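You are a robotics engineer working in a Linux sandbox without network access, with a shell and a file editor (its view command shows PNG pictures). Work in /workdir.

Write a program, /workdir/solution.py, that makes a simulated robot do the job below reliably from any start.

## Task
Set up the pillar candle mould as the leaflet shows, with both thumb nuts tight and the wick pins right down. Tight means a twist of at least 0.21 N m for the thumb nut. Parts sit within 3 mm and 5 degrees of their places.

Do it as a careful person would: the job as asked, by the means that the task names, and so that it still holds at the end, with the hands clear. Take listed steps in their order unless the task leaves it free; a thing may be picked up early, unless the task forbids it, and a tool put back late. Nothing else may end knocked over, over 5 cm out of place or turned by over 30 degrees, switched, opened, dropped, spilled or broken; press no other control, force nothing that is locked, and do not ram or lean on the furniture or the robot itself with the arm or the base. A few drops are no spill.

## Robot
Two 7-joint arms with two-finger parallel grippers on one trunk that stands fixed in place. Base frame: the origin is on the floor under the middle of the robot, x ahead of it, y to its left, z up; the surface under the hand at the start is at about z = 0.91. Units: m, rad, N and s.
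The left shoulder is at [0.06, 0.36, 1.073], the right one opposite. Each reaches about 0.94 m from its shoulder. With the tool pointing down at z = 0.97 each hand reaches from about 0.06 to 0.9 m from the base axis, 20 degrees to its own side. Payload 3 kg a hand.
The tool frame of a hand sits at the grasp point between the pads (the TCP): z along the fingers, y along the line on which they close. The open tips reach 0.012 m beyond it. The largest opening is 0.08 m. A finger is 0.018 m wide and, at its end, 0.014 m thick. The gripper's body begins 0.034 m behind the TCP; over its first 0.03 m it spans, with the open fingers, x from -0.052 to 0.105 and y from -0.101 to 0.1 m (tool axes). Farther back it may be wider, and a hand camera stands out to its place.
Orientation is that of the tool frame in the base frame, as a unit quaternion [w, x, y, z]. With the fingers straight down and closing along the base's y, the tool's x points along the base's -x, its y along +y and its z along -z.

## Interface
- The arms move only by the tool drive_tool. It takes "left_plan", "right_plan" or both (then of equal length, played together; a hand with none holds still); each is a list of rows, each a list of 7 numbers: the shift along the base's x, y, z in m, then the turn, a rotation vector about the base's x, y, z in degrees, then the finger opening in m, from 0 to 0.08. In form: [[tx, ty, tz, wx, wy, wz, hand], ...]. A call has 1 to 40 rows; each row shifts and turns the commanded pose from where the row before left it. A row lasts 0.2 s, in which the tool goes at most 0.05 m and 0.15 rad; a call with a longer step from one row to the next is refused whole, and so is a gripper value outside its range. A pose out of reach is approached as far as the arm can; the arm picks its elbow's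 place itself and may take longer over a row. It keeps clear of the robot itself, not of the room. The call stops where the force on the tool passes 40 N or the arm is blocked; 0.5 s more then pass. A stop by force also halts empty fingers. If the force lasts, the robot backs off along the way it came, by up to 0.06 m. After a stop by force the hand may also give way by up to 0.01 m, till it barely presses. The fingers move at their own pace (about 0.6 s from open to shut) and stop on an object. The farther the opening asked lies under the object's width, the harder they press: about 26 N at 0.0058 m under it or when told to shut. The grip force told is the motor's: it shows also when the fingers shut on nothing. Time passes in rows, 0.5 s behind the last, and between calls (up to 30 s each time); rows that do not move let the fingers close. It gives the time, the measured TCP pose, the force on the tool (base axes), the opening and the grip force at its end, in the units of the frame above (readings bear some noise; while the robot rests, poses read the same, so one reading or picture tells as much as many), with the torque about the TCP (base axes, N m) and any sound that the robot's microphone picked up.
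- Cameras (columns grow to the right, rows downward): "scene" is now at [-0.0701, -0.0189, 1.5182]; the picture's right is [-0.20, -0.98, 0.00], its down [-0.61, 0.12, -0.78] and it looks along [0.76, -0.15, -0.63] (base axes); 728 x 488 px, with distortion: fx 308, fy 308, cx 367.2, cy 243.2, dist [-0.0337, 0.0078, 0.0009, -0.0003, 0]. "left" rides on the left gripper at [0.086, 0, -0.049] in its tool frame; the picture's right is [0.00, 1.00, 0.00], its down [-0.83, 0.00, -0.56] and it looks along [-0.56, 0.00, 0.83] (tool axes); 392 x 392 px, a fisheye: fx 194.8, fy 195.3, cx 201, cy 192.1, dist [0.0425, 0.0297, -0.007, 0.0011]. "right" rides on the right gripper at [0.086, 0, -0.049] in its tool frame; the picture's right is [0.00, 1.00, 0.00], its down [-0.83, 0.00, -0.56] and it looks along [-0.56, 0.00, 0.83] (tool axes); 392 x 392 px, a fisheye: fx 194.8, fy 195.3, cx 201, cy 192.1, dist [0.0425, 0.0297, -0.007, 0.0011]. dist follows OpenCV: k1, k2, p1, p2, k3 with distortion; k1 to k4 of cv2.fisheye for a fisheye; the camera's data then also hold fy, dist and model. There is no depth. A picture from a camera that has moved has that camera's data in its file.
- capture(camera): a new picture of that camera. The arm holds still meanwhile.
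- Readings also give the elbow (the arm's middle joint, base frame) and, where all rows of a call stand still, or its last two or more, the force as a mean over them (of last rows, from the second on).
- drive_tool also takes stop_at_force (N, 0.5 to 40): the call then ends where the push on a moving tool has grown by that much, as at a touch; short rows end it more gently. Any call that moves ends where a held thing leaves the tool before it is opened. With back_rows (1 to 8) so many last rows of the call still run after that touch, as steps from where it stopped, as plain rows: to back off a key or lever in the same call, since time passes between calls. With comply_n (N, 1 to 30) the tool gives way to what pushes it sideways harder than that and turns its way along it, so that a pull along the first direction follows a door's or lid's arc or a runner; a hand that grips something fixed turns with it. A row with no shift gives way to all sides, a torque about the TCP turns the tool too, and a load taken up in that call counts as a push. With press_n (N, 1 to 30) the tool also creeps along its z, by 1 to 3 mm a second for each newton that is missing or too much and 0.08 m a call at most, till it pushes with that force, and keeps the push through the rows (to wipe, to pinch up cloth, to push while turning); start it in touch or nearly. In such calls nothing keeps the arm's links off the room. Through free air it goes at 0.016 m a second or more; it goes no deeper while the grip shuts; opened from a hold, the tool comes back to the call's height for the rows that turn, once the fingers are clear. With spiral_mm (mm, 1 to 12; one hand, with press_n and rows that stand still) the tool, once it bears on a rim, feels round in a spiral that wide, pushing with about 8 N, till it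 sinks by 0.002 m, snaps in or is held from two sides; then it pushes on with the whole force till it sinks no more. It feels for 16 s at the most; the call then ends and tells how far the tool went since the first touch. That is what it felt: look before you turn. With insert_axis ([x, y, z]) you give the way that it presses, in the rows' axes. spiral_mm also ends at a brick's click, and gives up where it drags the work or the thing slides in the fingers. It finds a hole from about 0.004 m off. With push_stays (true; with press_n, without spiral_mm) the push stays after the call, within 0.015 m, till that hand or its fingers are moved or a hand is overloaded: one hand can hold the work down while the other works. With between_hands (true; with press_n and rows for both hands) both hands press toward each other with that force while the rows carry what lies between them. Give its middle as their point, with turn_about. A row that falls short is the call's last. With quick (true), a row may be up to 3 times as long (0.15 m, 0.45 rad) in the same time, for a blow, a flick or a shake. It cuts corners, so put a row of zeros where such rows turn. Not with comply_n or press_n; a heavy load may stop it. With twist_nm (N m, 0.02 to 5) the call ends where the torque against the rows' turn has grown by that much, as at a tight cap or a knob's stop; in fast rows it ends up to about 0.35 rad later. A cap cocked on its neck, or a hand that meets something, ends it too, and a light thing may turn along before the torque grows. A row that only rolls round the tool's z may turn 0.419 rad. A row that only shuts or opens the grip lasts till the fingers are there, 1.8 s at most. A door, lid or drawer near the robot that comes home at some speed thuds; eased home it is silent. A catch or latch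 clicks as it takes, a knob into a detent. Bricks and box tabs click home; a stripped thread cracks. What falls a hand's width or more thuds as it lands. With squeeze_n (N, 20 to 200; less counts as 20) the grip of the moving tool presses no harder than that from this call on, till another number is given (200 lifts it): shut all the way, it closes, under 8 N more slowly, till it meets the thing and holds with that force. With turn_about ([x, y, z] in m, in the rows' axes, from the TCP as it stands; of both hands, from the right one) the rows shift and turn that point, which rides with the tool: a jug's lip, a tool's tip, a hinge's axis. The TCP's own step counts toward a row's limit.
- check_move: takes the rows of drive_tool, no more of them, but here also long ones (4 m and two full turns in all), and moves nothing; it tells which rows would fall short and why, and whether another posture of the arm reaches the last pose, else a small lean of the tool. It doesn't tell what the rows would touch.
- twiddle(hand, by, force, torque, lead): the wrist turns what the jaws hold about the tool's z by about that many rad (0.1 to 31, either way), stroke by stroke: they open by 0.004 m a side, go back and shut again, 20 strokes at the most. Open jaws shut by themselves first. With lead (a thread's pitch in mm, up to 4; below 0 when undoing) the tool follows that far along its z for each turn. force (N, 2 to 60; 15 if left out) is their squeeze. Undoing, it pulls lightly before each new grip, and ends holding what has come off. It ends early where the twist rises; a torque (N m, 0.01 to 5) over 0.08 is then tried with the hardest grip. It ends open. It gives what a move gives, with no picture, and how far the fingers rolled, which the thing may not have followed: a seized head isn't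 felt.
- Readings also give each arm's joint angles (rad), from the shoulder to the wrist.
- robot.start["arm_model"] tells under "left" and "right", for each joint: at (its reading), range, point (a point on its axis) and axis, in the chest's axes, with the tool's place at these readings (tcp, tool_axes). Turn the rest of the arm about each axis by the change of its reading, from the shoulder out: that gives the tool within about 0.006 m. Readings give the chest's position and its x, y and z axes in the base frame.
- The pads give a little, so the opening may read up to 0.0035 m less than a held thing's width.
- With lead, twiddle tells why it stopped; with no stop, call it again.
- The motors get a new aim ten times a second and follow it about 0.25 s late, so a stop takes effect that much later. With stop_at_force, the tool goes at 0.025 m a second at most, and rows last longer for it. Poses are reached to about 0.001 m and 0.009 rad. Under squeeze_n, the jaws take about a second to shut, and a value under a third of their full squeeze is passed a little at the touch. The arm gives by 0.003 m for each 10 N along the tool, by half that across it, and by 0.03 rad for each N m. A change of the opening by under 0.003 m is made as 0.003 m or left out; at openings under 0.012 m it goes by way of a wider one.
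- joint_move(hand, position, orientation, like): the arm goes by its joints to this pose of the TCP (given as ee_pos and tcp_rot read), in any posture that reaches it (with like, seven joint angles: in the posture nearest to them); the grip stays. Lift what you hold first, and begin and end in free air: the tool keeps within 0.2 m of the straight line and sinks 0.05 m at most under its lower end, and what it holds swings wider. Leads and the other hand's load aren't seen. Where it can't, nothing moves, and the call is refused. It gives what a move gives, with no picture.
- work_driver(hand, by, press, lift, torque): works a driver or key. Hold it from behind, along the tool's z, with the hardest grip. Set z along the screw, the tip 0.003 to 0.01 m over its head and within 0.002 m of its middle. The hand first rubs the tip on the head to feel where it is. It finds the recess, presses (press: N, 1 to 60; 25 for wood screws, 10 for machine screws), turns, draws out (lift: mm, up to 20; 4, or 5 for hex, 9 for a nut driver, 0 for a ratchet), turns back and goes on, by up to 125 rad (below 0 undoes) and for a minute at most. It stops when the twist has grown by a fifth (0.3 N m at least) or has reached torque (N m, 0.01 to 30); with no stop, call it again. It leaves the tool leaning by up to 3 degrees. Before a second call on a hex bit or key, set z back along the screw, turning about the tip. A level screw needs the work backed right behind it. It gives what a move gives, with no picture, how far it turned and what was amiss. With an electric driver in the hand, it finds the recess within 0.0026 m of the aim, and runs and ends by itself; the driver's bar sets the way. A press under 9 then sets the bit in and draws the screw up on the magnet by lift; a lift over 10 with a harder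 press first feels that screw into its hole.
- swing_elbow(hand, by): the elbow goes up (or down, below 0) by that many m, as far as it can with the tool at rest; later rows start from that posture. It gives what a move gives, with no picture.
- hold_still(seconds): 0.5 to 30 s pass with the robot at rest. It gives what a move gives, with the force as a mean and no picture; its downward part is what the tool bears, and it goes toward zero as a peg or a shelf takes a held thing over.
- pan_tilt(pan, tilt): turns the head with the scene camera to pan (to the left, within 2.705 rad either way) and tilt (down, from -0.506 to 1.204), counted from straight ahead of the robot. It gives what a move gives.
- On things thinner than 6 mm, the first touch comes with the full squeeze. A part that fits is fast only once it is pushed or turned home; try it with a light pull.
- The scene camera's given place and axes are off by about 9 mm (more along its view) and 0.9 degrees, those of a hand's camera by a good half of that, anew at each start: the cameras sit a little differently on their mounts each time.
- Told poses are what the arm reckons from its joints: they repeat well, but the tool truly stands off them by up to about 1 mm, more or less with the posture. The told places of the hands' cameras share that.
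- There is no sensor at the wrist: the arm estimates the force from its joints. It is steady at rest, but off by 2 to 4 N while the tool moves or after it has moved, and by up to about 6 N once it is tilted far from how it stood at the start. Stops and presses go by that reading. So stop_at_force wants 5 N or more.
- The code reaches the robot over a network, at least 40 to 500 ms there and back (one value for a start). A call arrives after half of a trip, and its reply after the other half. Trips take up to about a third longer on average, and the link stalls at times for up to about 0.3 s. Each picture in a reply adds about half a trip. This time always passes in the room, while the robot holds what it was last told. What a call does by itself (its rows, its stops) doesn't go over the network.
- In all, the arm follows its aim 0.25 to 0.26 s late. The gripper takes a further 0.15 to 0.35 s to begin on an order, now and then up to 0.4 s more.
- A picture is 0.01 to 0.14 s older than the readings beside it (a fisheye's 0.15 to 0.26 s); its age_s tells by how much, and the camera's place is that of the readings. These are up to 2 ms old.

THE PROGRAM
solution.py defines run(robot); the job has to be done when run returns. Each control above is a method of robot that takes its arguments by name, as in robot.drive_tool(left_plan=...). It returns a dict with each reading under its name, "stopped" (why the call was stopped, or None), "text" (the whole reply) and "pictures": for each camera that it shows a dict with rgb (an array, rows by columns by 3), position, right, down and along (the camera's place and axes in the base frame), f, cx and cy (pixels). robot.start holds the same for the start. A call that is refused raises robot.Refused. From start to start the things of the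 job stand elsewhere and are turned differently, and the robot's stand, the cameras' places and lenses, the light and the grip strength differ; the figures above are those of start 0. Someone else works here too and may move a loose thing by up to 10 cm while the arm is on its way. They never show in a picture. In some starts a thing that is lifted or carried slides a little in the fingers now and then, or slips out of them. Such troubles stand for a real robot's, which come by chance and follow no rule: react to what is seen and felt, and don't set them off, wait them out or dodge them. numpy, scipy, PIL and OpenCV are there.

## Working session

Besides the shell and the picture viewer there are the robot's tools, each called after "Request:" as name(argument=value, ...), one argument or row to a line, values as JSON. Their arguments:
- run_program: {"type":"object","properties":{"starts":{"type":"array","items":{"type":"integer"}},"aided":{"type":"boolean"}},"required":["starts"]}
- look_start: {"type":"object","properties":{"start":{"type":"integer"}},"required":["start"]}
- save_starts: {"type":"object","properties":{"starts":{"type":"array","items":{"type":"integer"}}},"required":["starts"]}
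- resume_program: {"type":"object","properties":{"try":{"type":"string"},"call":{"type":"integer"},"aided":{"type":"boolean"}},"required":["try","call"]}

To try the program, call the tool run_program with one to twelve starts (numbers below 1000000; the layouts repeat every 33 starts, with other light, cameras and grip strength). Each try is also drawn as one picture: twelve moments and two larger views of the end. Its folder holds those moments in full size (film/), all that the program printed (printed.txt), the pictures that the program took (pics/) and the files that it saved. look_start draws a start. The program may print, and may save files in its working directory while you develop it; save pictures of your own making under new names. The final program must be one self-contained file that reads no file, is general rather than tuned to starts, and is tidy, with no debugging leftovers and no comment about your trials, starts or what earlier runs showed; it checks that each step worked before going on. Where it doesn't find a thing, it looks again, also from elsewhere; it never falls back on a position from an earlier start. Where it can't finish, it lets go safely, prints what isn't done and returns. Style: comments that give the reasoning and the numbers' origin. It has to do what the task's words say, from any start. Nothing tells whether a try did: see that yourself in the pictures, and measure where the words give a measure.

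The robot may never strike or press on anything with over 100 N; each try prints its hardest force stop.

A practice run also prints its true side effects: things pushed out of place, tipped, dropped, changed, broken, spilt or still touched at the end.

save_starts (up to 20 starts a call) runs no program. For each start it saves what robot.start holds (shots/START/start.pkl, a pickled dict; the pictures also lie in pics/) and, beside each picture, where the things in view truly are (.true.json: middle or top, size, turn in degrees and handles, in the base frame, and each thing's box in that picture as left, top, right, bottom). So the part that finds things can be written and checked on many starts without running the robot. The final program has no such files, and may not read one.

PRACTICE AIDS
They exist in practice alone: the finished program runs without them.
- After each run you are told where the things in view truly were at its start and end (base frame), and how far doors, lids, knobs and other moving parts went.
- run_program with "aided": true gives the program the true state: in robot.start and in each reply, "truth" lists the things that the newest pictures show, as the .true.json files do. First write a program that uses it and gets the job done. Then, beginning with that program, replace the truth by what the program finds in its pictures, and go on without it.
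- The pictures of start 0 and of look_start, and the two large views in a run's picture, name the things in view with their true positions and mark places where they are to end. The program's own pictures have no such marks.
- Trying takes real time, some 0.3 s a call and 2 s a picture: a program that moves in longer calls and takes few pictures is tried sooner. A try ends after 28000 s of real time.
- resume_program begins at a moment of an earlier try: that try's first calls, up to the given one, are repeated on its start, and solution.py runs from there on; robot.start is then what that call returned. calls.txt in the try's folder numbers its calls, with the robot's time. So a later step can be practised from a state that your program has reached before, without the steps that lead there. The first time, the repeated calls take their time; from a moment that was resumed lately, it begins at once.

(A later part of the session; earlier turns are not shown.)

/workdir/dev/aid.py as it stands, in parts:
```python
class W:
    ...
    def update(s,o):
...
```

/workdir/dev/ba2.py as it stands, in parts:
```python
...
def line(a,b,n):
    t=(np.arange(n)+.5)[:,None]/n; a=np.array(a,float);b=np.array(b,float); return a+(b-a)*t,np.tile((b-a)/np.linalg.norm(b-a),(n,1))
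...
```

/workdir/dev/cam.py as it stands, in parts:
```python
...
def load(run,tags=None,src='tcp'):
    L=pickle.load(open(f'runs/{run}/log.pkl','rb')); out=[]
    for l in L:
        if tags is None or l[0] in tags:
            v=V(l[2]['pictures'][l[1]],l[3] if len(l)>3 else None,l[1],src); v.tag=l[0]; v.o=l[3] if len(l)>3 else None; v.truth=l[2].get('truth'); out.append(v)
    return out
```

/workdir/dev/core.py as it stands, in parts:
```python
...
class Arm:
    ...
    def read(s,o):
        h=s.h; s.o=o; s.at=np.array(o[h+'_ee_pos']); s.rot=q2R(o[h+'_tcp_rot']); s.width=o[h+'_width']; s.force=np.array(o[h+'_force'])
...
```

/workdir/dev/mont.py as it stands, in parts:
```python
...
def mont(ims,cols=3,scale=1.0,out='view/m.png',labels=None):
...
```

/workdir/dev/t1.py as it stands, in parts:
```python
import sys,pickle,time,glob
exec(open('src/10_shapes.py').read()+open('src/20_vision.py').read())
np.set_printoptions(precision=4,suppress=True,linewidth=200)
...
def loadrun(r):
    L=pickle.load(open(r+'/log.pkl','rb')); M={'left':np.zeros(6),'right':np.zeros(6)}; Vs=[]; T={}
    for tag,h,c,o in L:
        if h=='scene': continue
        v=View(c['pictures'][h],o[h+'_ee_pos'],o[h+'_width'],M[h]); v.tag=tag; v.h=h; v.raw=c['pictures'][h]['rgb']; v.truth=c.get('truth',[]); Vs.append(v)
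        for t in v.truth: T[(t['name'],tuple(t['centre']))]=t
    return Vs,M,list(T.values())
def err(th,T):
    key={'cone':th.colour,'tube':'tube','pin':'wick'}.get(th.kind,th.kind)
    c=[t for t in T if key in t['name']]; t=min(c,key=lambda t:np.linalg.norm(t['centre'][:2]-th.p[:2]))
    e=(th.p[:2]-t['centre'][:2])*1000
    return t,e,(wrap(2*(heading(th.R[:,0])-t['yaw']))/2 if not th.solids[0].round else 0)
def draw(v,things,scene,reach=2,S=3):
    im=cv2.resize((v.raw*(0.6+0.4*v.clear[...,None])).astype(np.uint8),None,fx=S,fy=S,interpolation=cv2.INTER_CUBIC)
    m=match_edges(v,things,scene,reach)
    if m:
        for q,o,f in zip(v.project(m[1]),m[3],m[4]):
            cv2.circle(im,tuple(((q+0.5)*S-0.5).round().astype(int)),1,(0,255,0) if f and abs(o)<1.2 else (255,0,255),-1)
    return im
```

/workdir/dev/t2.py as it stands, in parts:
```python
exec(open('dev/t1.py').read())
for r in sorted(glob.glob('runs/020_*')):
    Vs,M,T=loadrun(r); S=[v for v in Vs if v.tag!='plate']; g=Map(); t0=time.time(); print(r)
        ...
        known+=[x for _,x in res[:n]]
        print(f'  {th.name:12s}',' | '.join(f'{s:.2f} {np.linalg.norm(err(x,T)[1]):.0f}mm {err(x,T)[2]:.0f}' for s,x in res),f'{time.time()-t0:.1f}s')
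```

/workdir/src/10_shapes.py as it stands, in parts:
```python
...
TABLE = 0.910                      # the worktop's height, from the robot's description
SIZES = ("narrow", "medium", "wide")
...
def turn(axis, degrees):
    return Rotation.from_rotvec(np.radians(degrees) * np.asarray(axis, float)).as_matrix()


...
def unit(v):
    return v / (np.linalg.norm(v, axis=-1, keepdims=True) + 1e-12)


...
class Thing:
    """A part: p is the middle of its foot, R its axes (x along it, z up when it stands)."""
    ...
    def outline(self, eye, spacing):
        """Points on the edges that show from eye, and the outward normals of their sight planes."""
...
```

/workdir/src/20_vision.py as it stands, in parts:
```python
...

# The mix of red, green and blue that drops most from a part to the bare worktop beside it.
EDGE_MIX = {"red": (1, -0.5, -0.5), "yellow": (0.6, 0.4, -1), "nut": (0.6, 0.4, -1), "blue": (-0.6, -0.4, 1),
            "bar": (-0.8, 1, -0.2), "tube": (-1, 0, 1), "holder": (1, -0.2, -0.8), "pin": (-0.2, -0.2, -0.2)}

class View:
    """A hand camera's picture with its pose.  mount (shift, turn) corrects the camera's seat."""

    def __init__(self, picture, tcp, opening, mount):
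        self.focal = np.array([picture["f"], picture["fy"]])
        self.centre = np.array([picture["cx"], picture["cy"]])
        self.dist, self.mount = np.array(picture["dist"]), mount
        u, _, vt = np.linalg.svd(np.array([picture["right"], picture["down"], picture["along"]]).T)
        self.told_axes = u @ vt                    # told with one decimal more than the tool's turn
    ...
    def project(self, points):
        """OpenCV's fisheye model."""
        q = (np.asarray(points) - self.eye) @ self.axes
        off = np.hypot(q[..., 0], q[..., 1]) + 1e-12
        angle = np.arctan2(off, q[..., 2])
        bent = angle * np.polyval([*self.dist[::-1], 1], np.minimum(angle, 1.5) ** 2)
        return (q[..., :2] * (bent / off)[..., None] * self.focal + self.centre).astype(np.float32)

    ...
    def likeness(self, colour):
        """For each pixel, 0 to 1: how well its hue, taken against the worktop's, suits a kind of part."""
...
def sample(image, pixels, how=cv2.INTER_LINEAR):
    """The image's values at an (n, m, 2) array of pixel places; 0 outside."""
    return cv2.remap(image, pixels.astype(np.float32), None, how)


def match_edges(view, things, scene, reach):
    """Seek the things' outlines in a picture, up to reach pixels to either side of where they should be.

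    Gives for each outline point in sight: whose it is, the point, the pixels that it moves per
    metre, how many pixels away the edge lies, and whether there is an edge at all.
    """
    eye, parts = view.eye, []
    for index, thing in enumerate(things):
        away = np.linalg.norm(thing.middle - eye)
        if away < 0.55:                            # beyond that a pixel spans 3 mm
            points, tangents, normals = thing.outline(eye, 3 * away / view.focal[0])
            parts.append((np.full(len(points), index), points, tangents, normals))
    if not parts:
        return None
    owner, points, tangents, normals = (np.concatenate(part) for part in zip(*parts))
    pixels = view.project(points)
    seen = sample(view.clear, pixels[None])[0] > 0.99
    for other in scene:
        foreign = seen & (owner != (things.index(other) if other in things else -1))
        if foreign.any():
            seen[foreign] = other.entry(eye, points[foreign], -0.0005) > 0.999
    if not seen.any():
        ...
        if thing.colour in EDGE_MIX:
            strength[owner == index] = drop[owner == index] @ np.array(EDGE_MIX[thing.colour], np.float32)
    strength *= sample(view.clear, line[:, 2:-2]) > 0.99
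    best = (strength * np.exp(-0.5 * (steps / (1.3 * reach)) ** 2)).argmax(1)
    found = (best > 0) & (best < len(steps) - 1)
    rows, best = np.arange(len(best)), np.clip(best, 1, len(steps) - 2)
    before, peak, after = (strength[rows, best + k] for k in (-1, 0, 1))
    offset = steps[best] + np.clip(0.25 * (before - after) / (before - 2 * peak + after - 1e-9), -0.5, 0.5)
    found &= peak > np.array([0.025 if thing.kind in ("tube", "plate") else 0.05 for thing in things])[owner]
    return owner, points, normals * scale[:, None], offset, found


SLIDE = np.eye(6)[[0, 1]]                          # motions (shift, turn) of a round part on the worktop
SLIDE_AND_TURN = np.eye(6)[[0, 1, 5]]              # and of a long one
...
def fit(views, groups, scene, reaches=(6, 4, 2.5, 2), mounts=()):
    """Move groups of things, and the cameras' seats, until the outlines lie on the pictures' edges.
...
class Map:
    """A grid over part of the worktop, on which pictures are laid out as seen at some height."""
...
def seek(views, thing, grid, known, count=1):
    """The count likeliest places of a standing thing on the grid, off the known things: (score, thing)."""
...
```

View /workdir/start0/pics/000_scene.png

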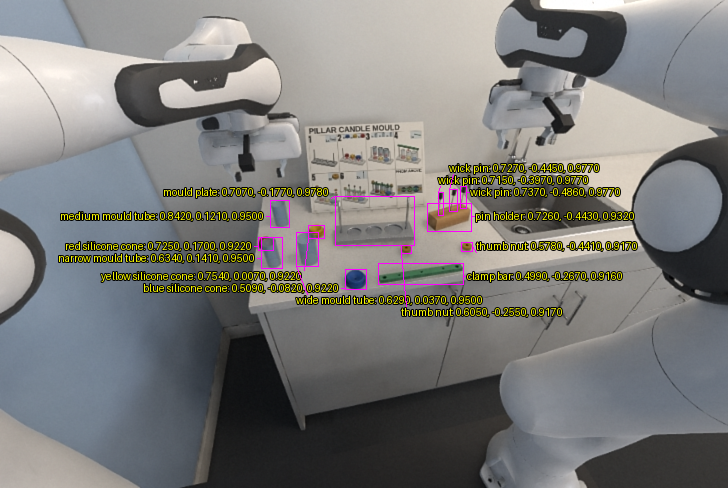

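```bash
cd /workdir && cat dev/mont.py && ls view | tail -30 && ls runs && python3 -c "
import pickle,json
print(open('shots/0/pics/000_scene.true.json').read()[:3000] if __import__('os').path.exists('shots/0/pics/000_scene.true.json') else __import__('os').listdir('shots/0/pics'))"
```

```text
import sys,pickle,numpy as np,cv2
def mont(ims,cols=3,scale=1.0,out='view/m.png',labels=None):
    ims=[cv2.resize(np.ascontiguousarray(i),None,fx=scale,fy=scale,interpolation=cv2.INTER_CUBIC) for i in ims]
    h=max(i.shape[0] for i in ims); w=max(i.shape[1] for i in ims)
    rows=(len(ims)+cols-1)//cols
    W=np.zeros((rows*h,cols*w,3),np.uint8)
    for k,i in enumerate(ims):
        if i.ndim==2: i=np.dstack([i]*3)
        i=i.copy()
        if labels: cv2.putText(i,str(labels[k]),(4,14),cv2.FONT_HERSHEY_SIMPLEX,0.5,(255,0,255),1)
        W[(k//cols)*h:(k//cols)*h+i.shape[0],(k%cols)*w:(k%cols)*w+i.shape[1]]=i
    cv2.imwrite(out,W[...,::-1])
a.png
a2.png
b.png
c.png
d.png
003_start0
004_start0
005_start0
006_start0
007_start11
008_start11
009_start11
010_start11
011_start11
012_start11
013_start11
014_start11
015_start11
016_start11
017_start11
018_start11
019_start11
020_start13
020_start24
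020_start25
020_start4
020_start7
020_start8
{"time_s": 0.0, "things": [{"name": "mould plate", "centre": [0.707, -0.177, 0.978], "size": [0.25, 0.084, 0.136], "yaw": -96.0, "tilt": 0, "foot_top_z": [0.91, 1.046], "box": [335, 196, 414, 245]}, {"name": "red silicone cone", "centre": [0.725, 0.17, 0.922], "size": [0.044, 0.044, 0.024], "yaw": 115.0, "tilt": 0, "foot_top_z": [0.91, 0.934], "box": [258, 237, 273, 250]}, {"name": "narrow mould tube", "centre": [0.634, 0.141, 0.95], "size": [0.042, 0.042, 0.08], "yaw": 48.0, "tilt": 0, "foot_top_z": [0.91, 0.99], "box": [261, 237, 282, 268]}, {"name": "yellow silicone cone", "centre": [0.754, 0.007, 0.922], "size": [0.051, 0.051, 0.024], "yaw": 139.0, "tilt": 0, "foot_top_z": [0.91, 0.934], "box": [308, 225, 324, 238]}, {"name": "medium mould tube", "centre": [0.842, 0.121, 0.95], "size": [0.049, 0.049, 0.08], "yaw": 163.0, "tilt": 0, "foot_top_z": [0.91, 0.99], "box": [270, 200, 289, 227]}, {"name": "blue silicone cone", "centre": [0.509, -0.082, 0.922], "size": [0.058, 0.058, 0.024], "yaw": -25.0, "tilt": 0, "foot_top_z": [0.91, 0.934], "box": [345, 269, 366, 289]}, {"name": "wide mould tube", "centre": [0.629, 0.037, 0.95], "size": [0.056, 0.056, 0.08], "yaw": 69.0, "tilt": 0, "foot_top_z": [0.91, 0.99], "box": [296, 232, 318, 266]}, {"name": "clamp bar", "centre": [0.499, -0.267, 0.916], "size": [0.24, 0.02, 0.012], "yaw": -90.0, "tilt": 0, "foot_top_z": [0.91, 0.922], "box": [378, 263, 463, 284]}, {"name": "wick pin", "centre": [0.715, -0.397, 0.977], "size": [0.014, 0.014, 0.121], "yaw": 14.0, "tilt": 2, "foot_top_z": [0.916, 1.037], "box": [438, 192, 443, 215]}, {"name": "wick pin", "centre": [0.727, -0.445, 0.977], "size": [0.014, 0.014, 0.121], "yaw": 14.0, "tilt": 2, "foot_top_z": [0.916, 1.037], "box": [449, 189, 457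, 211]}, {"name": "wick pin", "centre": [0.737, -0.486, 0.977], "size": [0.014, 0.014, 0.121], "yaw": 14.0, "tilt": 2, "foot_top_z": [0.916, 1.037], "box": [460, 186, 466, 208]}, {"name": "thumb nut", "centre": [0.605, -0.255, 0.917], "size": [0.03, 0.03, 0.015], "yaw": 113.0, "tilt": 0, "foot_top_z": [0.91, 0.925], "box": [401, 245, 411, 253]}, {"name": "thumb nut", "centre": [0.578, -0.441, 0.917], "size": [0.03, 0.03, 0.015], "yaw": 129.0, "tilt": 0, "foot_top_z": [0.91, 0.925], "box": [461, 242, 472, 251]}, {"name": "pin holder", "centre": [0.726, -0.443, 0.932], "size": [0.14, 0.05, 0.045], "yaw": -76.0, "tilt": 0, "foot_top_z": [0.91, 0.955], "box": [427, 203, 471, 231]}]}
```

```bash
cd /workdir && cat > dev/t3.py <<'EOF'
exec(open('dev/t1.py').read())
def rep(ths,T):
    print('   ',' | '.join(f"{t.name.replace('medium','m').replace('narrow','n').replace('wide','w')} {err(t,T)[1][0]:.1f},{err(t,T)[1][1]:.1f}"+(f" {err(t,T)[2]:.1f}d" if not t.solids[0].round else '')+f" s{t.support:.2f}" for t in ths))
for r in sorted(glob.glob('runs/020_*')):
    Vs,M,T=loadrun(r); S=[v for v in Vs if v.tag!='plate']; g=Map(); t0=time.time(); print(r)
    known=[]
    for th,n in [(Thing('cone',s),1) for s in SIZES]+[(Thing('bar'),1),(Thing('holder'),1),(Thing('nut'),2)]:
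        known+=[x for _,x in seek(S,th,g,known,n)]
    rep(known,T)
    G=lambda ths:[([t],SLIDE if t.solids[0].round else SLIDE_AND_TURN) for t in ths]
    fit(Vs,G(known),known,(14,10,7,5,3,2),list(M.values()))
    rep(known,T); print('   ',M['left']*1000,M['right']*1000,f'{time.time()-t0:.1f}s')
    for s,p in seek(S,Thing('plate'),g,known,2): print('   plate',s,err(p,T)[1:])
    for s,p in seek(S,Thing('tube','medium'),g,known,5): print('   tube',round(s,2),p.p[:2],err(p,T)[1],err(p,T)[0]['name'])
EOF
python3 dev/t3.py
```

```text
runs/020_start13
    n cone 1.0,1.0 s0.00 | m cone 0.0,-1.0 s0.00 | w cone 1.0,-1.0 s0.00 | bar 0.0,0.0 -1.0d s0.00 | holder -1.0,0.0 2.0d s0.00 | nut 0.0,-1.0 s0.00 | nut 1.0,-1.0 s0.00
    n cone -0.3,0.3 s0.92 | m cone -0.8,0.3 s0.88 | w cone -1.7,0.3 s0.76 | bar -1.3,-0.7 -0.1d s0.75 | holder 0.2,-1.2 -0.1d s0.96 | nut -0.9,-2.1 s0.96 | nut -0.4,-1.6 s0.87
    [-0.183  -1.269   0.2968 -0.8548 12.706   3.6201] [ 2.5977  0.1309 -4.5175 -4.4014 -1.7418 -7.6116] 3.3s
   plate 0.5624688267707825 (array([-1., -1.]), np.float64(-1.0000000000000284))
   plate 0.22192025184631348 (array([-41., 169.]), np.float64(-82.00000000000003))
   tube 0.46 [ 0.746 -0.228] [ 0. -1.] narrow mould tube
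   tube 0.38 [0.512 0.1  ] [-1. -1.] medium mould tube
   tube 0.36 [0.424 0.278] [-89. 177.] medium mould tube
   tube 0.31 [0.422 0.142] [-91.  41.] medium mould tube
   tube 0.28 [0.858 0.278] [203. 145.] wide mould tube
runs/020_start24
    n cone 0.0,0.0 s0.00 | m cone 0.0,0.0 s0.00 | w cone -2.0,2.0 s0.00 | bar -2.0,-1.0 0.0d s0.00 | holder 2.0,-1.0 1.0d s0.00 | nut -2.0,-3.0 s0.00 | nut -2.0,-2.0 s0.00
    n cone -0.1,-0.3 s1.00 | m cone -0.6,-0.4 s1.00 | w cone -1.4,-0.0 s0.75 | bar -0.5,-0.7 -0.3d s0.83 | holder -0.3,-0.0 0.4d s0.97 | nut -0.3,-0.7 s0.99 | nut -0.8,-0.6 s0.99
    [ 6.7925  1.6691  1.1259 -0.1061 -5.7757 -3.1519] [  5.3352   0.522    4.0062  -0.6524 -10.1481  -1.6251] 2.9s
   plate 0.5108003616333008 (array([-2., -1.]), np.float64(-1.0000000000000284))
   plate 0.2533775866031647 (array([-116.,  455.]), np.float64(47.0))
   tube 0.47 [0.424 0.278] [-166.  167.] narrow mould tube
   tube 0.44 [0.824 0.104] [3. 0.] medium mould tube
   tube 0.35 [0.59  0.108] [ 0. -3.] narrow mould tube
   tube 0.32 [0.874 0.278] [ 53. 174.] medium mould tube
   tube 0.29 [0.616 0.28 ] [-62. 157.] wide mould tube
runs/020_start25
    n cone 0.0,0.0 s0.00 | m cone 0.0,1.0 s0.00 | w cone 2.0,0.0 s0.00 | bar 2.0,0.0 1.0d s0.00 | holder 1.0,-5.0 2.0d s0.00 | nut 0.0,0.0 s0.00 | nut -1.0,0.0 s0.00
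    n cone 0.5,0.2 s0.94 | m cone 0.2,0.3 s0.91 | w cone -2.4,0.3 s0.76 | bar -1.2,-0.6 0.3d s0.81 | holder -0.4,-1.9 0.4d s0.95 | nut -0.9,-1.2 s0.90 | nut -1.3,-1.5 s0.97
    [-2.7435  0.3264 -7.2938 -4.9632  5.6752  2.0798] [ 2.5006 -0.5383 -6.5973 -1.4046 -0.201  -6.1739] 2.9s
   plate 0.4988393187522888 (array([-1., -1.]), np.float64(0.9999999999999716))
   plate 0.19410181045532227 (array([-161.,  285.]), np.float64(-47.0))
   tube 0.43 [0.832 0.152] [3. 3.] medium mould tube
   tube 0.39 [0.586 0.13 ] [-2.  0.] narrow mould tube
   tube 0.33 [0.424 0.278] [-164.  148.] narrow mould tube
   tube 0.29 [0.674 0.132] [0. 0.] wide mould tube
   tube 0.29 [0.88  0.278] [ 51. 129.] medium mould tube
runs/020_start4
    n cone 2.0,2.0 s0.00 | m cone 3.0,0.0 s0.00 | w cone -2.0,4.0 s0.00 | bar -4.0,3.0 0.0d s0.00 | holder 1.0,3.0 0.0d s0.00 | nut -4.0,2.0 s0.00 | nut -2.0,1.0 s0.00
    n cone -0.6,0.4 s0.94 | m cone 0.5,0.4 s0.99 | w cone -1.0,0.8 s0.77 | bar -0.3,0.1 0.2d s0.87 | holder 0.2,-0.1 0.1d s0.95 | nut -0.1,-0.7 s0.99 | nut -0.6,-0.6 s0.87
    [-3.3567  8.1679  2.5449  8.4177  0.1034 -3.6488] [ -2.5015   3.597    5.1054  10.867    6.2424 -12.4161] 2.9s
   plate 0.5736879110336304 (array([-2., -1.]), np.float64(-1.0000000000000142))
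   plate 0.2697054147720337 (array([-102.,  215.]), np.float64(74.0))
   tube 0.52 [0.854 0.098] [5. 4.] narrow mould tube
   tube 0.39 [0.424 0.278] [-112.  109.] medium mould tube
   tube 0.33 [0.852 0.278] [  3. 184.] narrow mould tube
   tube 0.29 [0.534 0.17 ] [-2.  1.] medium mould tube
   tube 0.28 [0.668 0.132] [ 0. -1.] wide mould tube
runs/020_start7
    n cone 2.0,0.0 s0.00 | m cone 2.0,3.0 s0.00 | w cone 1.0,0.0 s0.00 | bar 2.0,-4.0 0.0d s0.00 | holder -2.0,0.0 -1.0d s0.00 | nut 3.0,-7.0 s0.00 | nut 4.0,-11.0 s0.00
    n cone 1.4,-0.3 s0.92 | m cone 2.6,-0.2 s0.89 | w cone -0.5,1.0 s0.79 | bar 0.2,-0.7 0.2d s0.76 | holder 0.8,-1.4 -0.5d s0.93 | nut -0.2,-1.7 s0.78 | nut -0.2,-1.3 s0.93
    [ -0.7726  -3.9091  -3.7541  -5.2905 -12.3416  -2.4789] [ 8.058  -4.4526  1.7531 -2.4878 -0.9455  6.6777] 2.8s
   plate 0.5386557579040527 (array([ 0., -2.]), np.float64(0.0))
   plate 0.18647374212741852 (array([ -4., 178.]), np.float64(78.0))
   tube 0.42 [0.78  0.006] [4. 0.] narrow mould tube
   tube 0.38 [0.668 0.05 ] [-1.  2.] medium mould tube
   tube 0.34 [0.424 0.278] [-279.  137.] wide mould tube
   tube 0.31 [0.858 0.278] [155. 137.] wide mould tube
   tube 0.27 [0.704 0.14 ] [ 1. -1.] wide mould tube
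runs/020_start8
    n cone 1.0,-2.0 s0.00 | m cone 0.0,-3.0 s0.00 | w cone -1.0,0.0 s0.00 | bar -1.0,1.0 1.0d s0.00 | holder 4.0,1.0 -2.0d s0.00 | nut -1.0,2.0 s0.00 | nut 0.0,1.0 s0.00
    n cone 0.1,-0.6 s0.95 | m cone 0.6,-1.0 s0.89 | w cone -0.3,0.0 s0.81 | bar -0.4,-1.3 0.2d s0.84 | holder -0.5,-2.1 -0.6d s0.96 | nut -1.1,-1.4 s0.92 | nut -1.2,-2.0 s0.87
    [ -2.9905   1.7695 -13.5428  -0.7364  -1.2376 -11.4306] [-0.8507  2.8034 -1.8331  3.3684 -9.3734  4.7912] 2.9s
   plate 0.5354960560798645 (array([-1., -2.]), np.float64(-1.0))
   plate 0.21277974545955658 (array([ -1., 224.]), np.float64(-79.0))
   tube 0.56 [0.95  0.124] [4. 0.] medium mould tube
   tube 0.42 [0.742 0.   ] [2. 0.] narrow mould tube
   tube 0.37 [0.424 0.278] [-119.  190.] wide mould tube
   tube 0.36 [0.544 0.09 ] [1. 2.] wide mould tube
   tube 0.32 [0.856 0.278] [-90. 154.] medium mould tube
```

```bash
cd /workdir && cat > dev/t4.py <<'EOF'
exec(open('dev/t1.py').read())
r=sys.argv[1]
Vs,M,T=loadrun(r); S=[v for v in Vs if v.tag!='plate']; g=Map()
known=[]
for th,n in [(Thing('cone',s),1) for s in SIZES]+[(Thing('bar'),1),(Thing('holder'),1),(Thing('nut'),2),(Thing('plate'),1)]:
    known+=[x for _,x in seek(S,th,g,known,n)]
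for t in T:
    if 'tube' in t['name']: known.append(Thing('tube',t['name'].split()[0],(*t['centre'][:2],TABLE)))
G=lambda ths:[([t],SLIDE if t.solids[0].round else SLIDE_AND_TURN) for t in ths]
fit(Vs,G(known),known,(14,10,7,5,3,2),list(M.values()))
print(' | '.join(f"{t.name} {err(t,T)[1][0]:.1f},{err(t,T)[1][1]:.1f} {err(t,T)[2]:.1f} s{t.support:.2f}" for t in known))
mont([draw(Vs[int(i)],known,known,S=2) for i in sys.argv[2:]],cols=2)
EOF
python3 dev/t4.py runs/020_start25 5 7 11 13
```

```text
narrow cone 0.3,0.0 0.0 s0.95 | medium cone -0.0,0.2 0.0 s0.93 | wide cone -2.3,0.1 0.0 s0.77 | bar -0.8,-0.7 0.4 s0.80 | holder -0.4,-1.7 0.3 s0.96 | nut -0.7,-0.8 0.0 s0.87 | nut -1.2,-1.1 0.0 s0.94 | plate -0.1,-0.6 -0.2 s0.90 | narrow tube -1.0,0.7 0.0 s0.86 | medium tube 0.3,1.5 0.0 s0.89 | wide tube 0.2,1.0 0.0 s0.83
```

View /workdir/view/m.png

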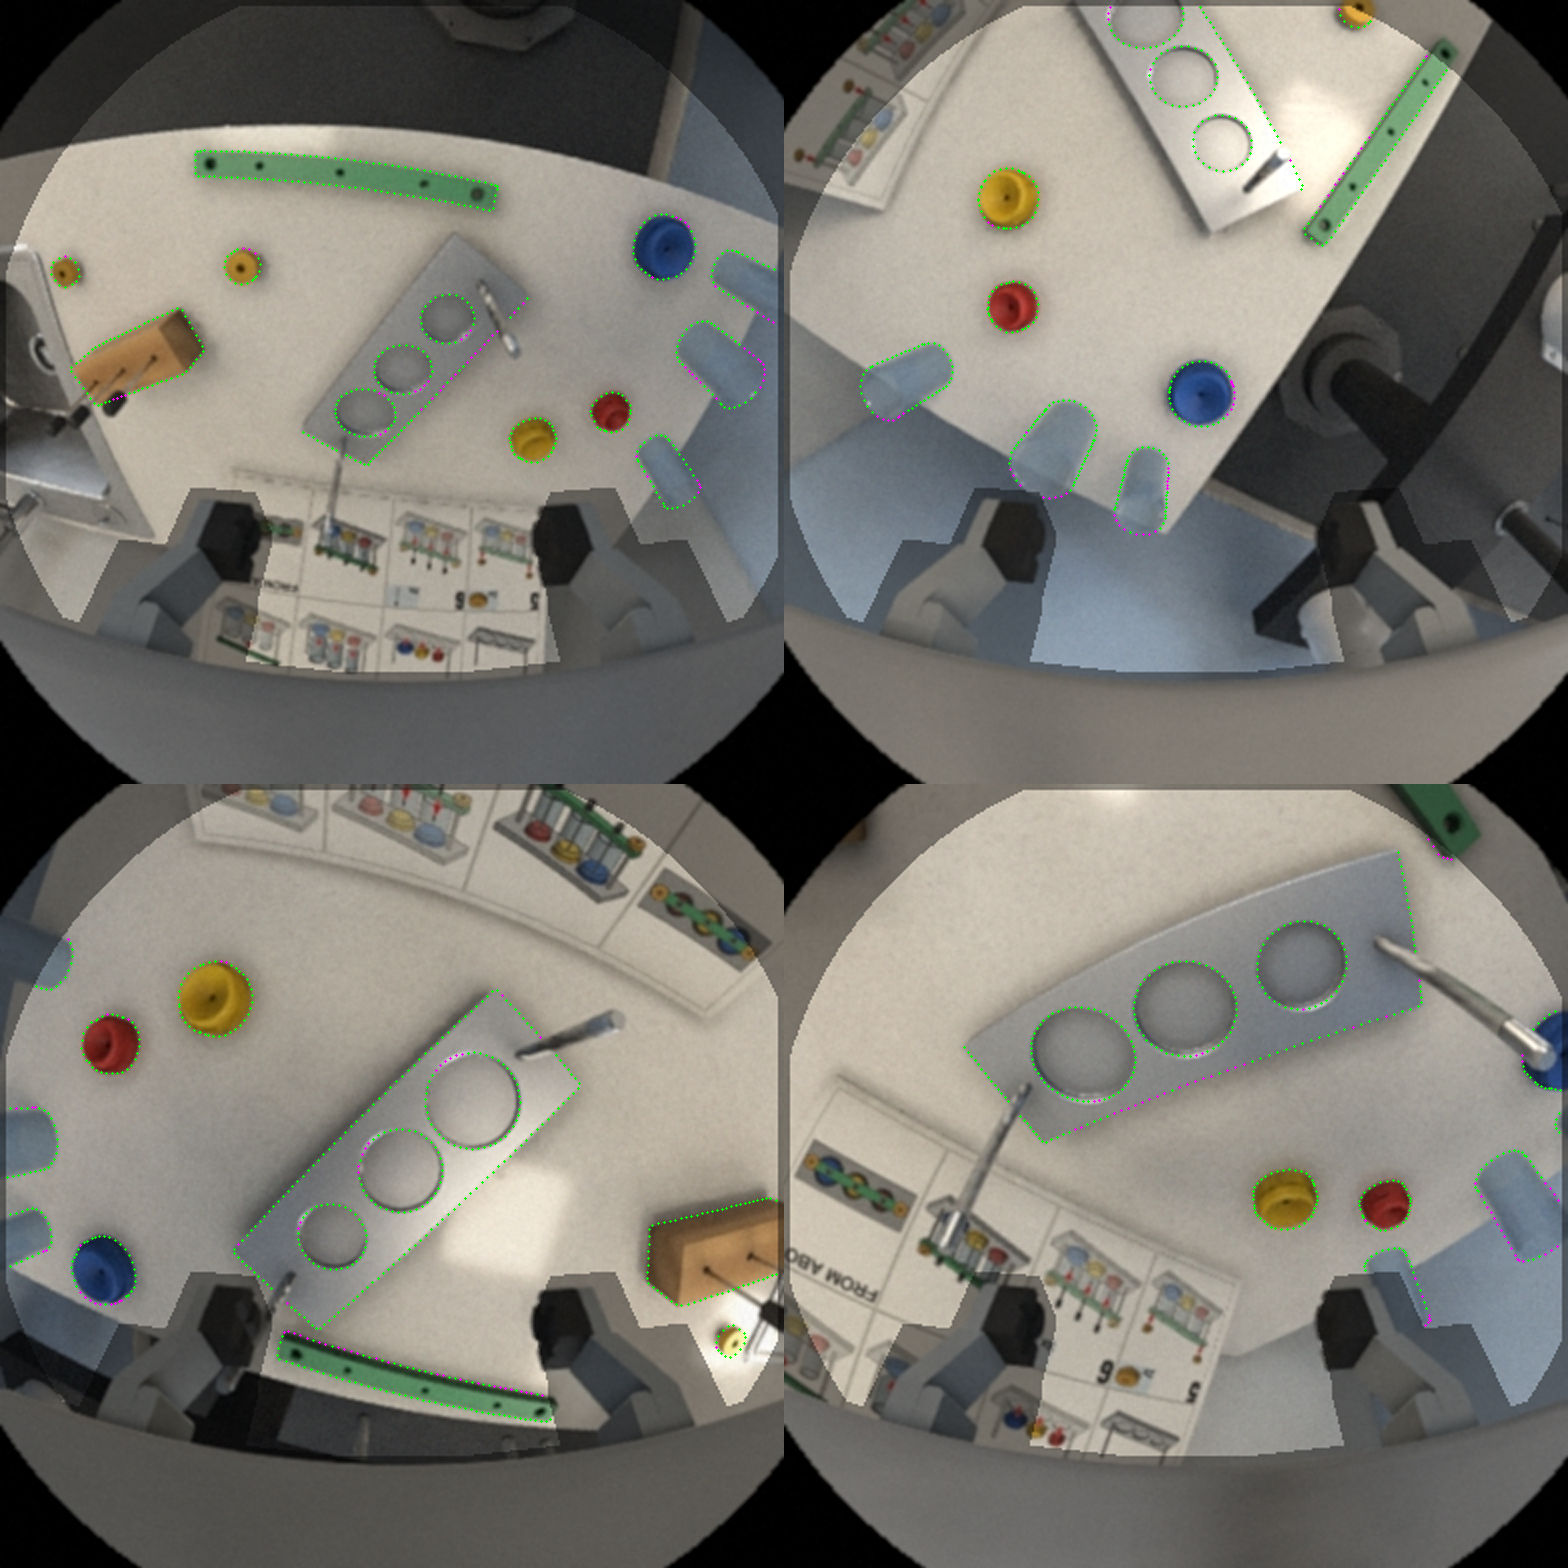

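```bash
cd /workdir && cat > dev/t5.py <<'EOF'
exec(open('dev/t1.py').read())
import collections
C=collections.defaultdict(list); D={}
for r in sorted(glob.glob('runs/020_*')):
    Vs,M,T=loadrun(r); S=[v for v in Vs if v.tag!='plate']; g=Map()
    known=[]
    for th,n in [(Thing('cone',s),1) for s in SIZES]+[(Thing('bar'),1),(Thing('holder'),1),(Thing('nut'),2),(Thing('plate'),1)]:
        known+=[x for _,x in seek(S,th,g,known,n)]
    for t in T:
        if 'tube' in t['name']: known.append(Thing('tube',t['name'].split()[0],(*t['centre'][:2],TABLE)))
    G=lambda ths:[([t],SLIDE if t.solids[0].round else SLIDE_AND_TURN) for t in ths]
    fit(Vs,G(known),known,(14,10,7,5,3,2),list(M.values()))
    D[r]=([(t.kind,t.size,t.p,t.R) for t in known],M)
    for v in Vs:
        for t in known:
            if np.linalg.norm(t.middle-v.eye)>0.33: continue
            p,_,n=t.outline(v.eye,0.004); q=v.project(p-0.003*n)[None]; ok=sample(v.clear,q)[0]>0.99
            C[t.colour]+=list(sample(v.rgb,q)[0][ok])
pickle.dump(D,open('dev/fit020.pkl','wb'))
for k,c in C.items():
    c=np.array(c); s=c.sum(1); o=np.argsort(s); n=len(c)
    print(k,n,[np.median(c[o[int(a*n):int(b*n)]],0).round(2) for a,b in((0,.2),(.4,.6),(.8,1))])
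EOF
python3 dev/t5.py; python3 - <<'EOF'
import json,glob,numpy as np
for s in range(33):
    T={}
    for f in glob.glob(f'/workdir/shots/{s}/pics/*.true.json'):
        for t in json.load(open(f))['things']: T[t['name']]=t
    p=T['mould plate']; a=np.radians(p['yaw']); c=np.array(p['centre'][:2]); ax=np.array([np.cos(a),np.sin(a)])
    l=[t for k,t in T.items() if 'leaf' in k]
    print(s,c,p['yaw'],[round(float(np.linalg.norm(c+k*ax-[0.06,-0.36])),3) for k in(-.106,.106)],(l[0]['centre'][:2],l[0]['yaw']) if l else None,[k for k in T if not any(n in k for n in('cone','tube','plate','bar','nut','pin','leaf'))])
EOF
```

```text
tube 4094 [array([0.65, 0.72, 0.79], dtype=float32), array([0.73, 0.8 , 0.88], dtype=float32), array([0.85, 0.9 , 0.96], dtype=float32)]
nut 533 [array([0.73, 0.59, 0.28], dtype=float32), array([1.25, 1.03, 0.51], dtype=float32), array([1.44, 1.35, 0.82], dtype=float32)]
bar 2401 [array([0.24, 0.36, 0.27], dtype=float32), array([0.49, 0.79, 0.61], dtype=float32), array([0.66, 0.9 , 0.73], dtype=float32)]
blue 719 [array([0.16, 0.25, 0.43], dtype=float32), array([0.25, 0.36, 0.61], dtype=float32), array([0.3 , 0.44, 0.76], dtype=float32)]
holder 1013 [array([0.48, 0.38, 0.28], dtype=float32), array([0.76, 0.62, 0.48], dtype=float32), array([0.97, 0.8 , 0.6 ], dtype=float32)]
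red 466 [array([0.52, 0.21, 0.19], dtype=float32), array([0.64, 0.26, 0.24], dtype=float32), array([0.77, 0.32, 0.3 ], dtype=float32)]
plate 6424 [array([0.56, 0.59, 0.64], dtype=float32), array([0.77, 0.79, 0.83], dtype=float32), array([1.21, 1.22, 1.24], dtype=float32)]
yellow 242 [array([0.63, 0.52, 0.19], dtype=float32), array([0.72, 0.6 , 0.24], dtype=float32), array([0.9 , 0.75, 0.3 ], dtype=float32)]
0 [ 0.707 -0.177] -96.0 [0.719, 0.641] None []
1 [ 0.754 -0.173] 100.0 [0.717, 0.736] None []
2 [ 0.646 -0.159] -73.0 [0.632, 0.625] None []
3 [ 0.649 -0.193] -91.0 [0.651, 0.59] None []
4 [ 0.702 -0.189] 121.0 [0.701, 0.643] ([0.922, -0.229], -88.0) []
5 [ 0.691 -0.153] 90.0 [0.639, 0.704] None []
6 [ 0.653 -0.189] -87.0 [0.649, 0.602] None []
7 [ 0.634 -0.15 ] 84.0 [0.573, 0.665] None []
8 [ 0.699 -0.174] 136.0 [0.724, 0.62] None []
9 [ 0.695 -0.197] -87.0 [0.684, 0.643] None []
10 [ 0.678 -0.175] -90.0 [0.683, 0.623] None []
11 [ 0.685 -0.192] -90.0 [0.682, 0.628] None []
12 [ 0.749 -0.144] 90.0 [0.698, 0.761] None []
13 [ 0.649 -0.147] -92.0 [0.673, 0.595] ([0.962, -0.098], -87.0) []
14 [ 0.663 -0.217] -86.0 [0.645, 0.612] None []
15 [ 0.682 -0.167] -90.0 [0.69, 0.628] None []
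16 [ 0.659 -0.161] -88.0 [0.669, 0.61] None []
17 [ 0.665 -0.144] -77.0 [0.663, 0.639] None []
18 [ 0.728 -0.175] -90.0 [0.729, 0.673] None []
19 [ 0.652 -0.177] -95.0 [0.667, 0.588] None []
20 [ 0.685 -0.175] -87.0 [0.684, 0.635] None []
21 [ 0.699 -0.248] -93.0 [0.68, 0.633] None []
22 [ 0.649 -0.191] 89.0 [0.591, 0.652] None []
23 [ 0.678 -0.175] -90.0 [0.683, 0.623] ([0.946, -0.186], -82.0) []
24 [ 0.774 -0.479] -92.0 [0.718, 0.745] None []
25 [ 0.731 -0.187] -31.0 [0.623, 0.771] None []
26 [ 0.725 -0.241] -91.0 [0.704, 0.663] None []
27 [ 0.678 -0.175] -90.0 [0.683, 0.623] None []
28 [ 0.688 -0.187] -91.0 [0.689, 0.63] None []
29 [ 0.666 -0.201] -88.0 [0.658, 0.612] None []
30 [ 0.667 -0.169] -89.0 [0.674, 0.615] None []
31 [ 0.717 -0.199] 93.0 [0.665, 0.704] None []
32 [ 0.675 -0.231] -82.0 [0.644, 0.63] None []
```

```bash
cd /workdir && cat > dev/t6.py <<'EOF'
exec(open('dev/t1.py').read())
D=pickle.load(open('dev/fit020.pkl','rb'))
G=lambda ths:[([t],SLIDE if t.solids[0].round else SLIDE_AND_TURN) for t in ths]
HUE={"red":(.64,.26,.24),"yellow":(.72,.6,.24),"nut":(.73,.59,.28),"blue":(.25,.36,.61),"bar":(.49,.78,.59),"holder":(.76,.62,.48)}
old=dict(EDGE_MIX)
runs={r:loadrun(r) for r in D}
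def orth(c):
    c=np.array(c); m=c*c.sum()/(c@c)-1; return 1.2*m/np.linalg.norm(m)
for name,mix in (('old',old),('orth',{**old,**{k:orth(c) for k,c in HUE.items()}}),('half',{**old,**{k:(orth(c)+old[k])/2 for k,c in HUE.items()}}),('over',{**old,**{k:orth(c)-0.15 for k,c in HUE.items()}})):
    EDGE_MIX.update(mix); E={}; O={}
    for r,(Vs,M,T) in runs.items():
        known=[Thing(*a) for a in D[r][0]]
        for h in M: M[h][:]=D[r][1][h]
        fit(Vs,G(known),known,(4,3,2,2),list(M.values()))
        for t in known: E.setdefault(t.colour,[]).append([*err(t,T)[1],t.support])
        for v in Vs:
            o,p,g,off,f=match_edges(v,known,known,2)
            for i,t in enumerate(known): O.setdefault(t.colour,[]).extend(off[(o==i)&f])
    print(name)
    for k,e in E.items(): e=np.array(e); print(f'   {k:7s} mean',e.mean(0).round(2),'sd',e.std(0).round(2),'off med %.2f mad %.2f'%(np.median(O[k]),1.48*np.median(abs(np.array(O[k])-np.median(O[k])))))
EOF
python3 dev/t6.py
```

```text
old
   red     mean [ 0.07 -0.06  0.95] sd [0.55 0.34 0.03] off med -0.49 mad 0.32
   yellow  mean [ 0.23 -0.14  0.94] sd [0.87 0.5  0.04] off med -0.51 mad 0.36
   blue    mean [-1.15  0.48  0.76] sd [0.72 0.38 0.03] off med -0.74 mad 0.47
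   bar     mean [-0.4  -0.63  0.8 ] sd [0.53 0.39 0.05] off med -0.24 mad 0.39
   holder  mean [ 0.01 -0.99  0.96] sd [0.38 0.72 0.01] off med -0.25 mad 0.28
   nut     mean [-0.58 -1.12  0.9 ] sd [0.32 0.43 0.05] off med -0.46 mad 0.48
   plate   mean [-0.23 -0.5   0.89] sd [0.24 0.38 0.01] off med 0.01 mad 0.44
   tube    mean [0.26 0.52 0.88] sd [0.8  0.67 0.05] off med -0.29 mad 0.53
orth
   red     mean [ 0.07 -0.09  1.  ] sd [0.43 0.34 0.  ] off med -0.29 mad 0.23
   yellow  mean [ 0.23 -0.18  0.99] sd [0.7  0.42 0.03] off med -0.25 mad 0.26
   blue    mean [-0.35  0.14  1.  ] sd [0.46 0.38 0.  ] off med -0.28 mad 0.22
   bar     mean [-0.28 -0.51  1.  ] sd [0.56 0.38 0.  ] off med -0.06 mad 0.18
   holder  mean [ 0.05 -0.61  0.98] sd [0.38 0.58 0.02] off med -0.16 mad 0.22
   nut     mean [-0.32 -0.65  0.95] sd [0.32 0.39 0.04] off med -0.24 mad 0.35
   plate   mean [-0.23 -0.48  0.89] sd [0.25 0.38 0.02] off med -0.00 mad 0.43
   tube    mean [0.24 0.45 0.88] sd [0.75 0.65 0.05] off med -0.29 mad 0.52
half
   red     mean [ 0.07 -0.1   1.  ] sd [0.45 0.34 0.  ] off med -0.34 mad 0.24
   yellow  mean [ 0.2  -0.18  0.99] sd [0.73 0.43 0.03] off med -0.34 mad 0.27
   blue    mean [-0.46  0.13  1.  ] sd [0.48 0.37 0.  ] off med -0.35 mad 0.24
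   bar     mean [-0.37 -0.6   1.  ] sd [0.55 0.37 0.  ] off med -0.14 mad 0.22
   holder  mean [ 0.03 -0.73  0.98] sd [0.38 0.61 0.01] off med -0.19 mad 0.23
   nut     mean [-0.4  -0.94  0.98] sd [0.33 0.41 0.02] off med -0.34 mad 0.38
   plate   mean [-0.23 -0.49  0.89] sd [0.24 0.38 0.02] off med 0.00 mad 0.44
   tube    mean [0.25 0.47 0.88] sd [0.77 0.64 0.05] off med -0.29 mad 0.53
over
   red     mean [ 0.08 -0.09  1.  ] sd [0.42 0.35 0.  ] off med -0.28 mad 0.23
   yellow  mean [ 0.25 -0.18  0.98] sd [0.69 0.43 0.04] off med -0.20 mad 0.27
   blue    mean [-0.32  0.16  1.  ] sd [0.46 0.39 0.  ] off med -0.25 mad 0.22
   bar     mean [-0.23 -0.46  0.99] sd [0.57 0.38 0.  ] off med -0.00 mad 0.19
   holder  mean [ 0.1  -0.49  0.97] sd [0.37 0.56 0.02] off med -0.13 mad 0.22
   nut     mean [-0.22 -0.37  0.88] sd [0.31 0.38 0.07] off med -0.15 mad 0.39
   plate   mean [-0.23 -0.48  0.89] sd [0.25 0.38 0.02] off med 0.00 mad 0.43
   tube    mean [0.24 0.45 0.88] sd [0.75 0.65 0.05] off med -0.29 mad 0.52
```

```bash
cd /workdir && python3 - <<'EOF'
import re
s=open('src/20_vision.py').read()
a=s.index('# The mix of red'); b=s.index('class View')
s=s[:a]+'''# The parts' colours against the worktop's, as the hand cameras show them.
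PAINT = {"red": (0.64, 0.26, 0.24), "yellow": (0.72, 0.60, 0.24), "blue": (0.25, 0.36, 0.61),
         "nut": (0.73, 0.59, 0.28), "bar": (0.49, 0.78, 0.59), "holder": (0.76, 0.62, 0.48)}
# Edges are sought in the mix of red, green and blue in which a part's own colour cancels, so that
# its shading makes none.  The clear tubes only tint what is behind them, and the pins are dark.
EDGE_MIX = {name: 1.2 * unit(np.multiply(rgb, sum(rgb) / np.dot(rgb, rgb)) - 1) for name, rgb in PAINT.items()}
EDGE_MIX.update(tube=np.array([-1, 0, 1]), pin=np.full(3, -0.2))


'''+s[b:]
s=s.replace('''    for index, thing in enumerate(things):
        if thing.colour in EDGE_MIX:
            strength[owner == index] = drop[owner == index] @ np.array(EDGE_MIX[thing.colour], np.float32)
''','''    for index, thing in enumerate(things):
        own = owner == index
        if own.any() and thing.colour in EDGE_MIX:
            strength[own] = drop[own] @ EDGE_MIX[thing.colour]
        if own.any() and thing.colour in PAINT:    # the part's colour has to lie inside the edge
            strength[own] *= cv2.blur(sample(view.likeness(thing.colour), line[own, :-4]), (5, 1)) > 0.15
''')
s=s.replace('''    found &= peak >''','''    offset += 0.25 * np.array([thing.kind != "plate" for thing in things])[owner]      # light bleeds over dark
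    found &= peak >''')
open('src/20_vision.py','w').write(s)
EOF
cat > dev/t7.py <<'EOF'
exec(open('dev/t1.py').read())
D=pickle.load(open('dev/fit020.pkl','rb'))
G=lambda ths:[([t],SLIDE if t.solids[0].round else SLIDE_AND_TURN) for t in ths]
def sheet(x,yaw,lean,cell):
    u,v=np.meshgrid(np.arange(-0.42,0.42,cell),np.arange(0.01,0.29,cell))
    R=turn(Z,yaw)@turn(Y,lean)
    return np.array([x,-0.18,TABLE])+u[...,None]*R[:,1]+v[...,None]*R[:,2]
def agree(Vs,ink,pts):
    S=0;Q=0;W=0;W2=0
    for v,im in zip(Vs,ink):
        px=v.project(pts); w=sample(v.clear,px)*np.minimum(0.35/np.linalg.norm(pts-v.eye,axis=2),1)**2; a=sample(im,px)*w
        S=S+a;Q=Q+a*a;W=W+w;W2=W2+w*w
    return (S*S-Q)/(W*W-W2+0.3),S/(W+1e-3)
ims=[]
for r in D:
    Vs,M,T=loadrun(r); t0=time.time()
    for h in M: M[h][:]=D[r][1][h]
    known=[Thing(*a) for a in D[r][0]]
    fit(Vs,G(known),known,(4,3,2,2),list(M.values()))
    print(r,' '.join(f"{t.colour}:{t.support:.2f}" for t in known))
    def inks(s):
        out=[]
        for v in Vs:
            g=np.log(v.rgb.min(2)); c=v.clear
            B=lambda k: cv2.GaussianBlur(g*c,(0,0),k)/(cv2.GaussianBlur(c,(0,0),k)+1e-3)
            out.append(np.clip(B(s)-B(3*s),-0.1,0.1))
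        return out
    ink=inks(3)
    res=[(agree(Vs,ink,sheet(x,yaw,27,0.012))[0].mean(),x,yaw) for x in np.arange(0.76,1.0,0.012) for yaw in range(-15,16,5)]
    res.sort(reverse=True); print([(round(a*1e5,1),round(b,3),c) for a,b,c in res[:4]],np.median([a for a,_,_ in res])*1e5,time.time()-t0)
    from scipy.optimize import minimize
    ink=inks(1.5)
    o=minimize(lambda q:-agree(Vs,ink,sheet(q[0]/100,q[1],q[2],0.006))[0].mean()*1e5,[res[0][1]*100,res[0][2],27],method='Powell',options=dict(xtol=0.05,ftol=1e-2))
    print(o.x,o.fun,[ (t['centre'],t['yaw']) for t in T if 'leaf' in t['name']],time.time()-t0)
    a,m=agree(Vs,ink,sheet(o.x[0]/100,o.x[1],o.x[2],0.002))
    ims+=[np.clip(128+m[::-1,::-1]*1200,0,255).astype(np.uint8),np.clip(128+a[::-1,::-1]*20000,0,255).astype(np.uint8)]
mont(ims,cols=2,scale=1.4)
EOF
python3 dev/t7.py
```

```text
runs/020_start13 red:0.99 yellow:0.98 blue:1.00 bar:0.99 holder:0.93 nut:0.89 nut:0.94 plate:0.89 tube:0.96 tube:0.88 tube:0.79
[(np.float64(180.7), np.float64(0.868), 0), (np.float64(173.3), np.float64(0.88), 5), (np.float64(169.8), np.float64(0.868), 5), (np.float64(148.2), np.float64(0.88), 0)] 48.80971909697976 1.224123477935791
[86.64    3.1423 29.7931] -126.68624466319766 [([0.962, -0.098, 1.043], -87.0)] 1.8237464427947998
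runs/020_start24 red:1.00 yellow:1.00 blue:1.00 bar:0.99 holder:0.92 nut:0.99 nut:0.78 plate:0.91 tube:0.89 tube:0.97 tube:0.84
[(np.float64(187.0), np.float64(0.868), 5), (np.float64(172.4), np.float64(0.868), 10), (np.float64(161.6), np.float64(0.856), 5), (np.float64(156.1), np.float64(0.856), 10)] 41.385486618126166 1.0976660251617432
[86.4632  6.5279 27.9656] -128.46609680175382 [([0.961, -0.189, 1.043], -84.0)] 1.5166597366333008
runs/020_start25 red:1.00 yellow:1.00 blue:0.98 bar:0.99 holder:0.93 nut:0.98 nut:0.79 plate:0.89 tube:0.89 tube:0.91 tube:0.84
[(np.float64(161.4), np.float64(0.928), -5), (np.float64(154.5), np.float64(0.916), -5), (np.float64(144.7), np.float64(0.928), 0), (np.float64(138.3), np.float64(0.928), -10)] 53.0899038055409 1.164722204208374
[92.2139 -4.6188 28.382 ] -112.57126003076516 [([1.017, -0.188, 1.043], -95.0)] 1.6326184272766113
runs/020_start4 red:1.00 yellow:1.00 blue:1.00 bar:0.99 holder:0.88 nut:0.89 nut:0.92 plate:0.90 tube:0.98 tube:0.84 tube:0.82
[(np.float64(187.8), np.float64(0.832), 0), (np.float64(172.7), np.float64(0.832), 5), (np.float64(172.6), np.float64(0.82), 5), (np.float64(163.8), np.float64(0.82), 0)] 44.57791147708904 1.2163972854614258
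[82.3413  1.8691 29.0902] -132.80330087078943 [([0.922, -0.229, 1.043], -88.0)] 1.944582462310791
runs/020_start7 red:1.00 yellow:0.92 blue:1.00 bar:0.98 holder:0.92 nut:0.94 nut:0.78 plate:0.86 tube:0.96 tube:0.90 tube:0.84
[(np.float64(174.6), np.float64(0.856), 0), (np.float64(157.5), np.float64(0.856), -5), (np.float64(145.4), np.float64(0.868), -5), (np.float64(139.4), np.float64(0.868), 0)] 53.48525371892173 1.2161545753479004
[85.2229 -0.4466 28.8997] -118.1659529569197 [([0.948, -0.208, 1.043], -91.0)] 2.0377705097198486
runs/020_start8 red:1.00 yellow:1.00 blue:0.99 bar:0.99 holder:0.91 nut:0.98 nut:0.98 plate:0.89 tube:0.94 tube:0.93 tube:0.88
[(np.float64(194.5), np.float64(0.856), -5), (np.float64(180.1), np.float64(0.856), 0), (np.float64(157.5), np.float64(0.844), -5), (np.float64(156.2), np.float64(0.868), 0)] 50.2920851042506 1.2441811561584473
[85.0875 -2.8773 29.0615] -131.503649361883 [([0.948, -0.18, 1.043], -93.0)] 1.8131792545318604
```

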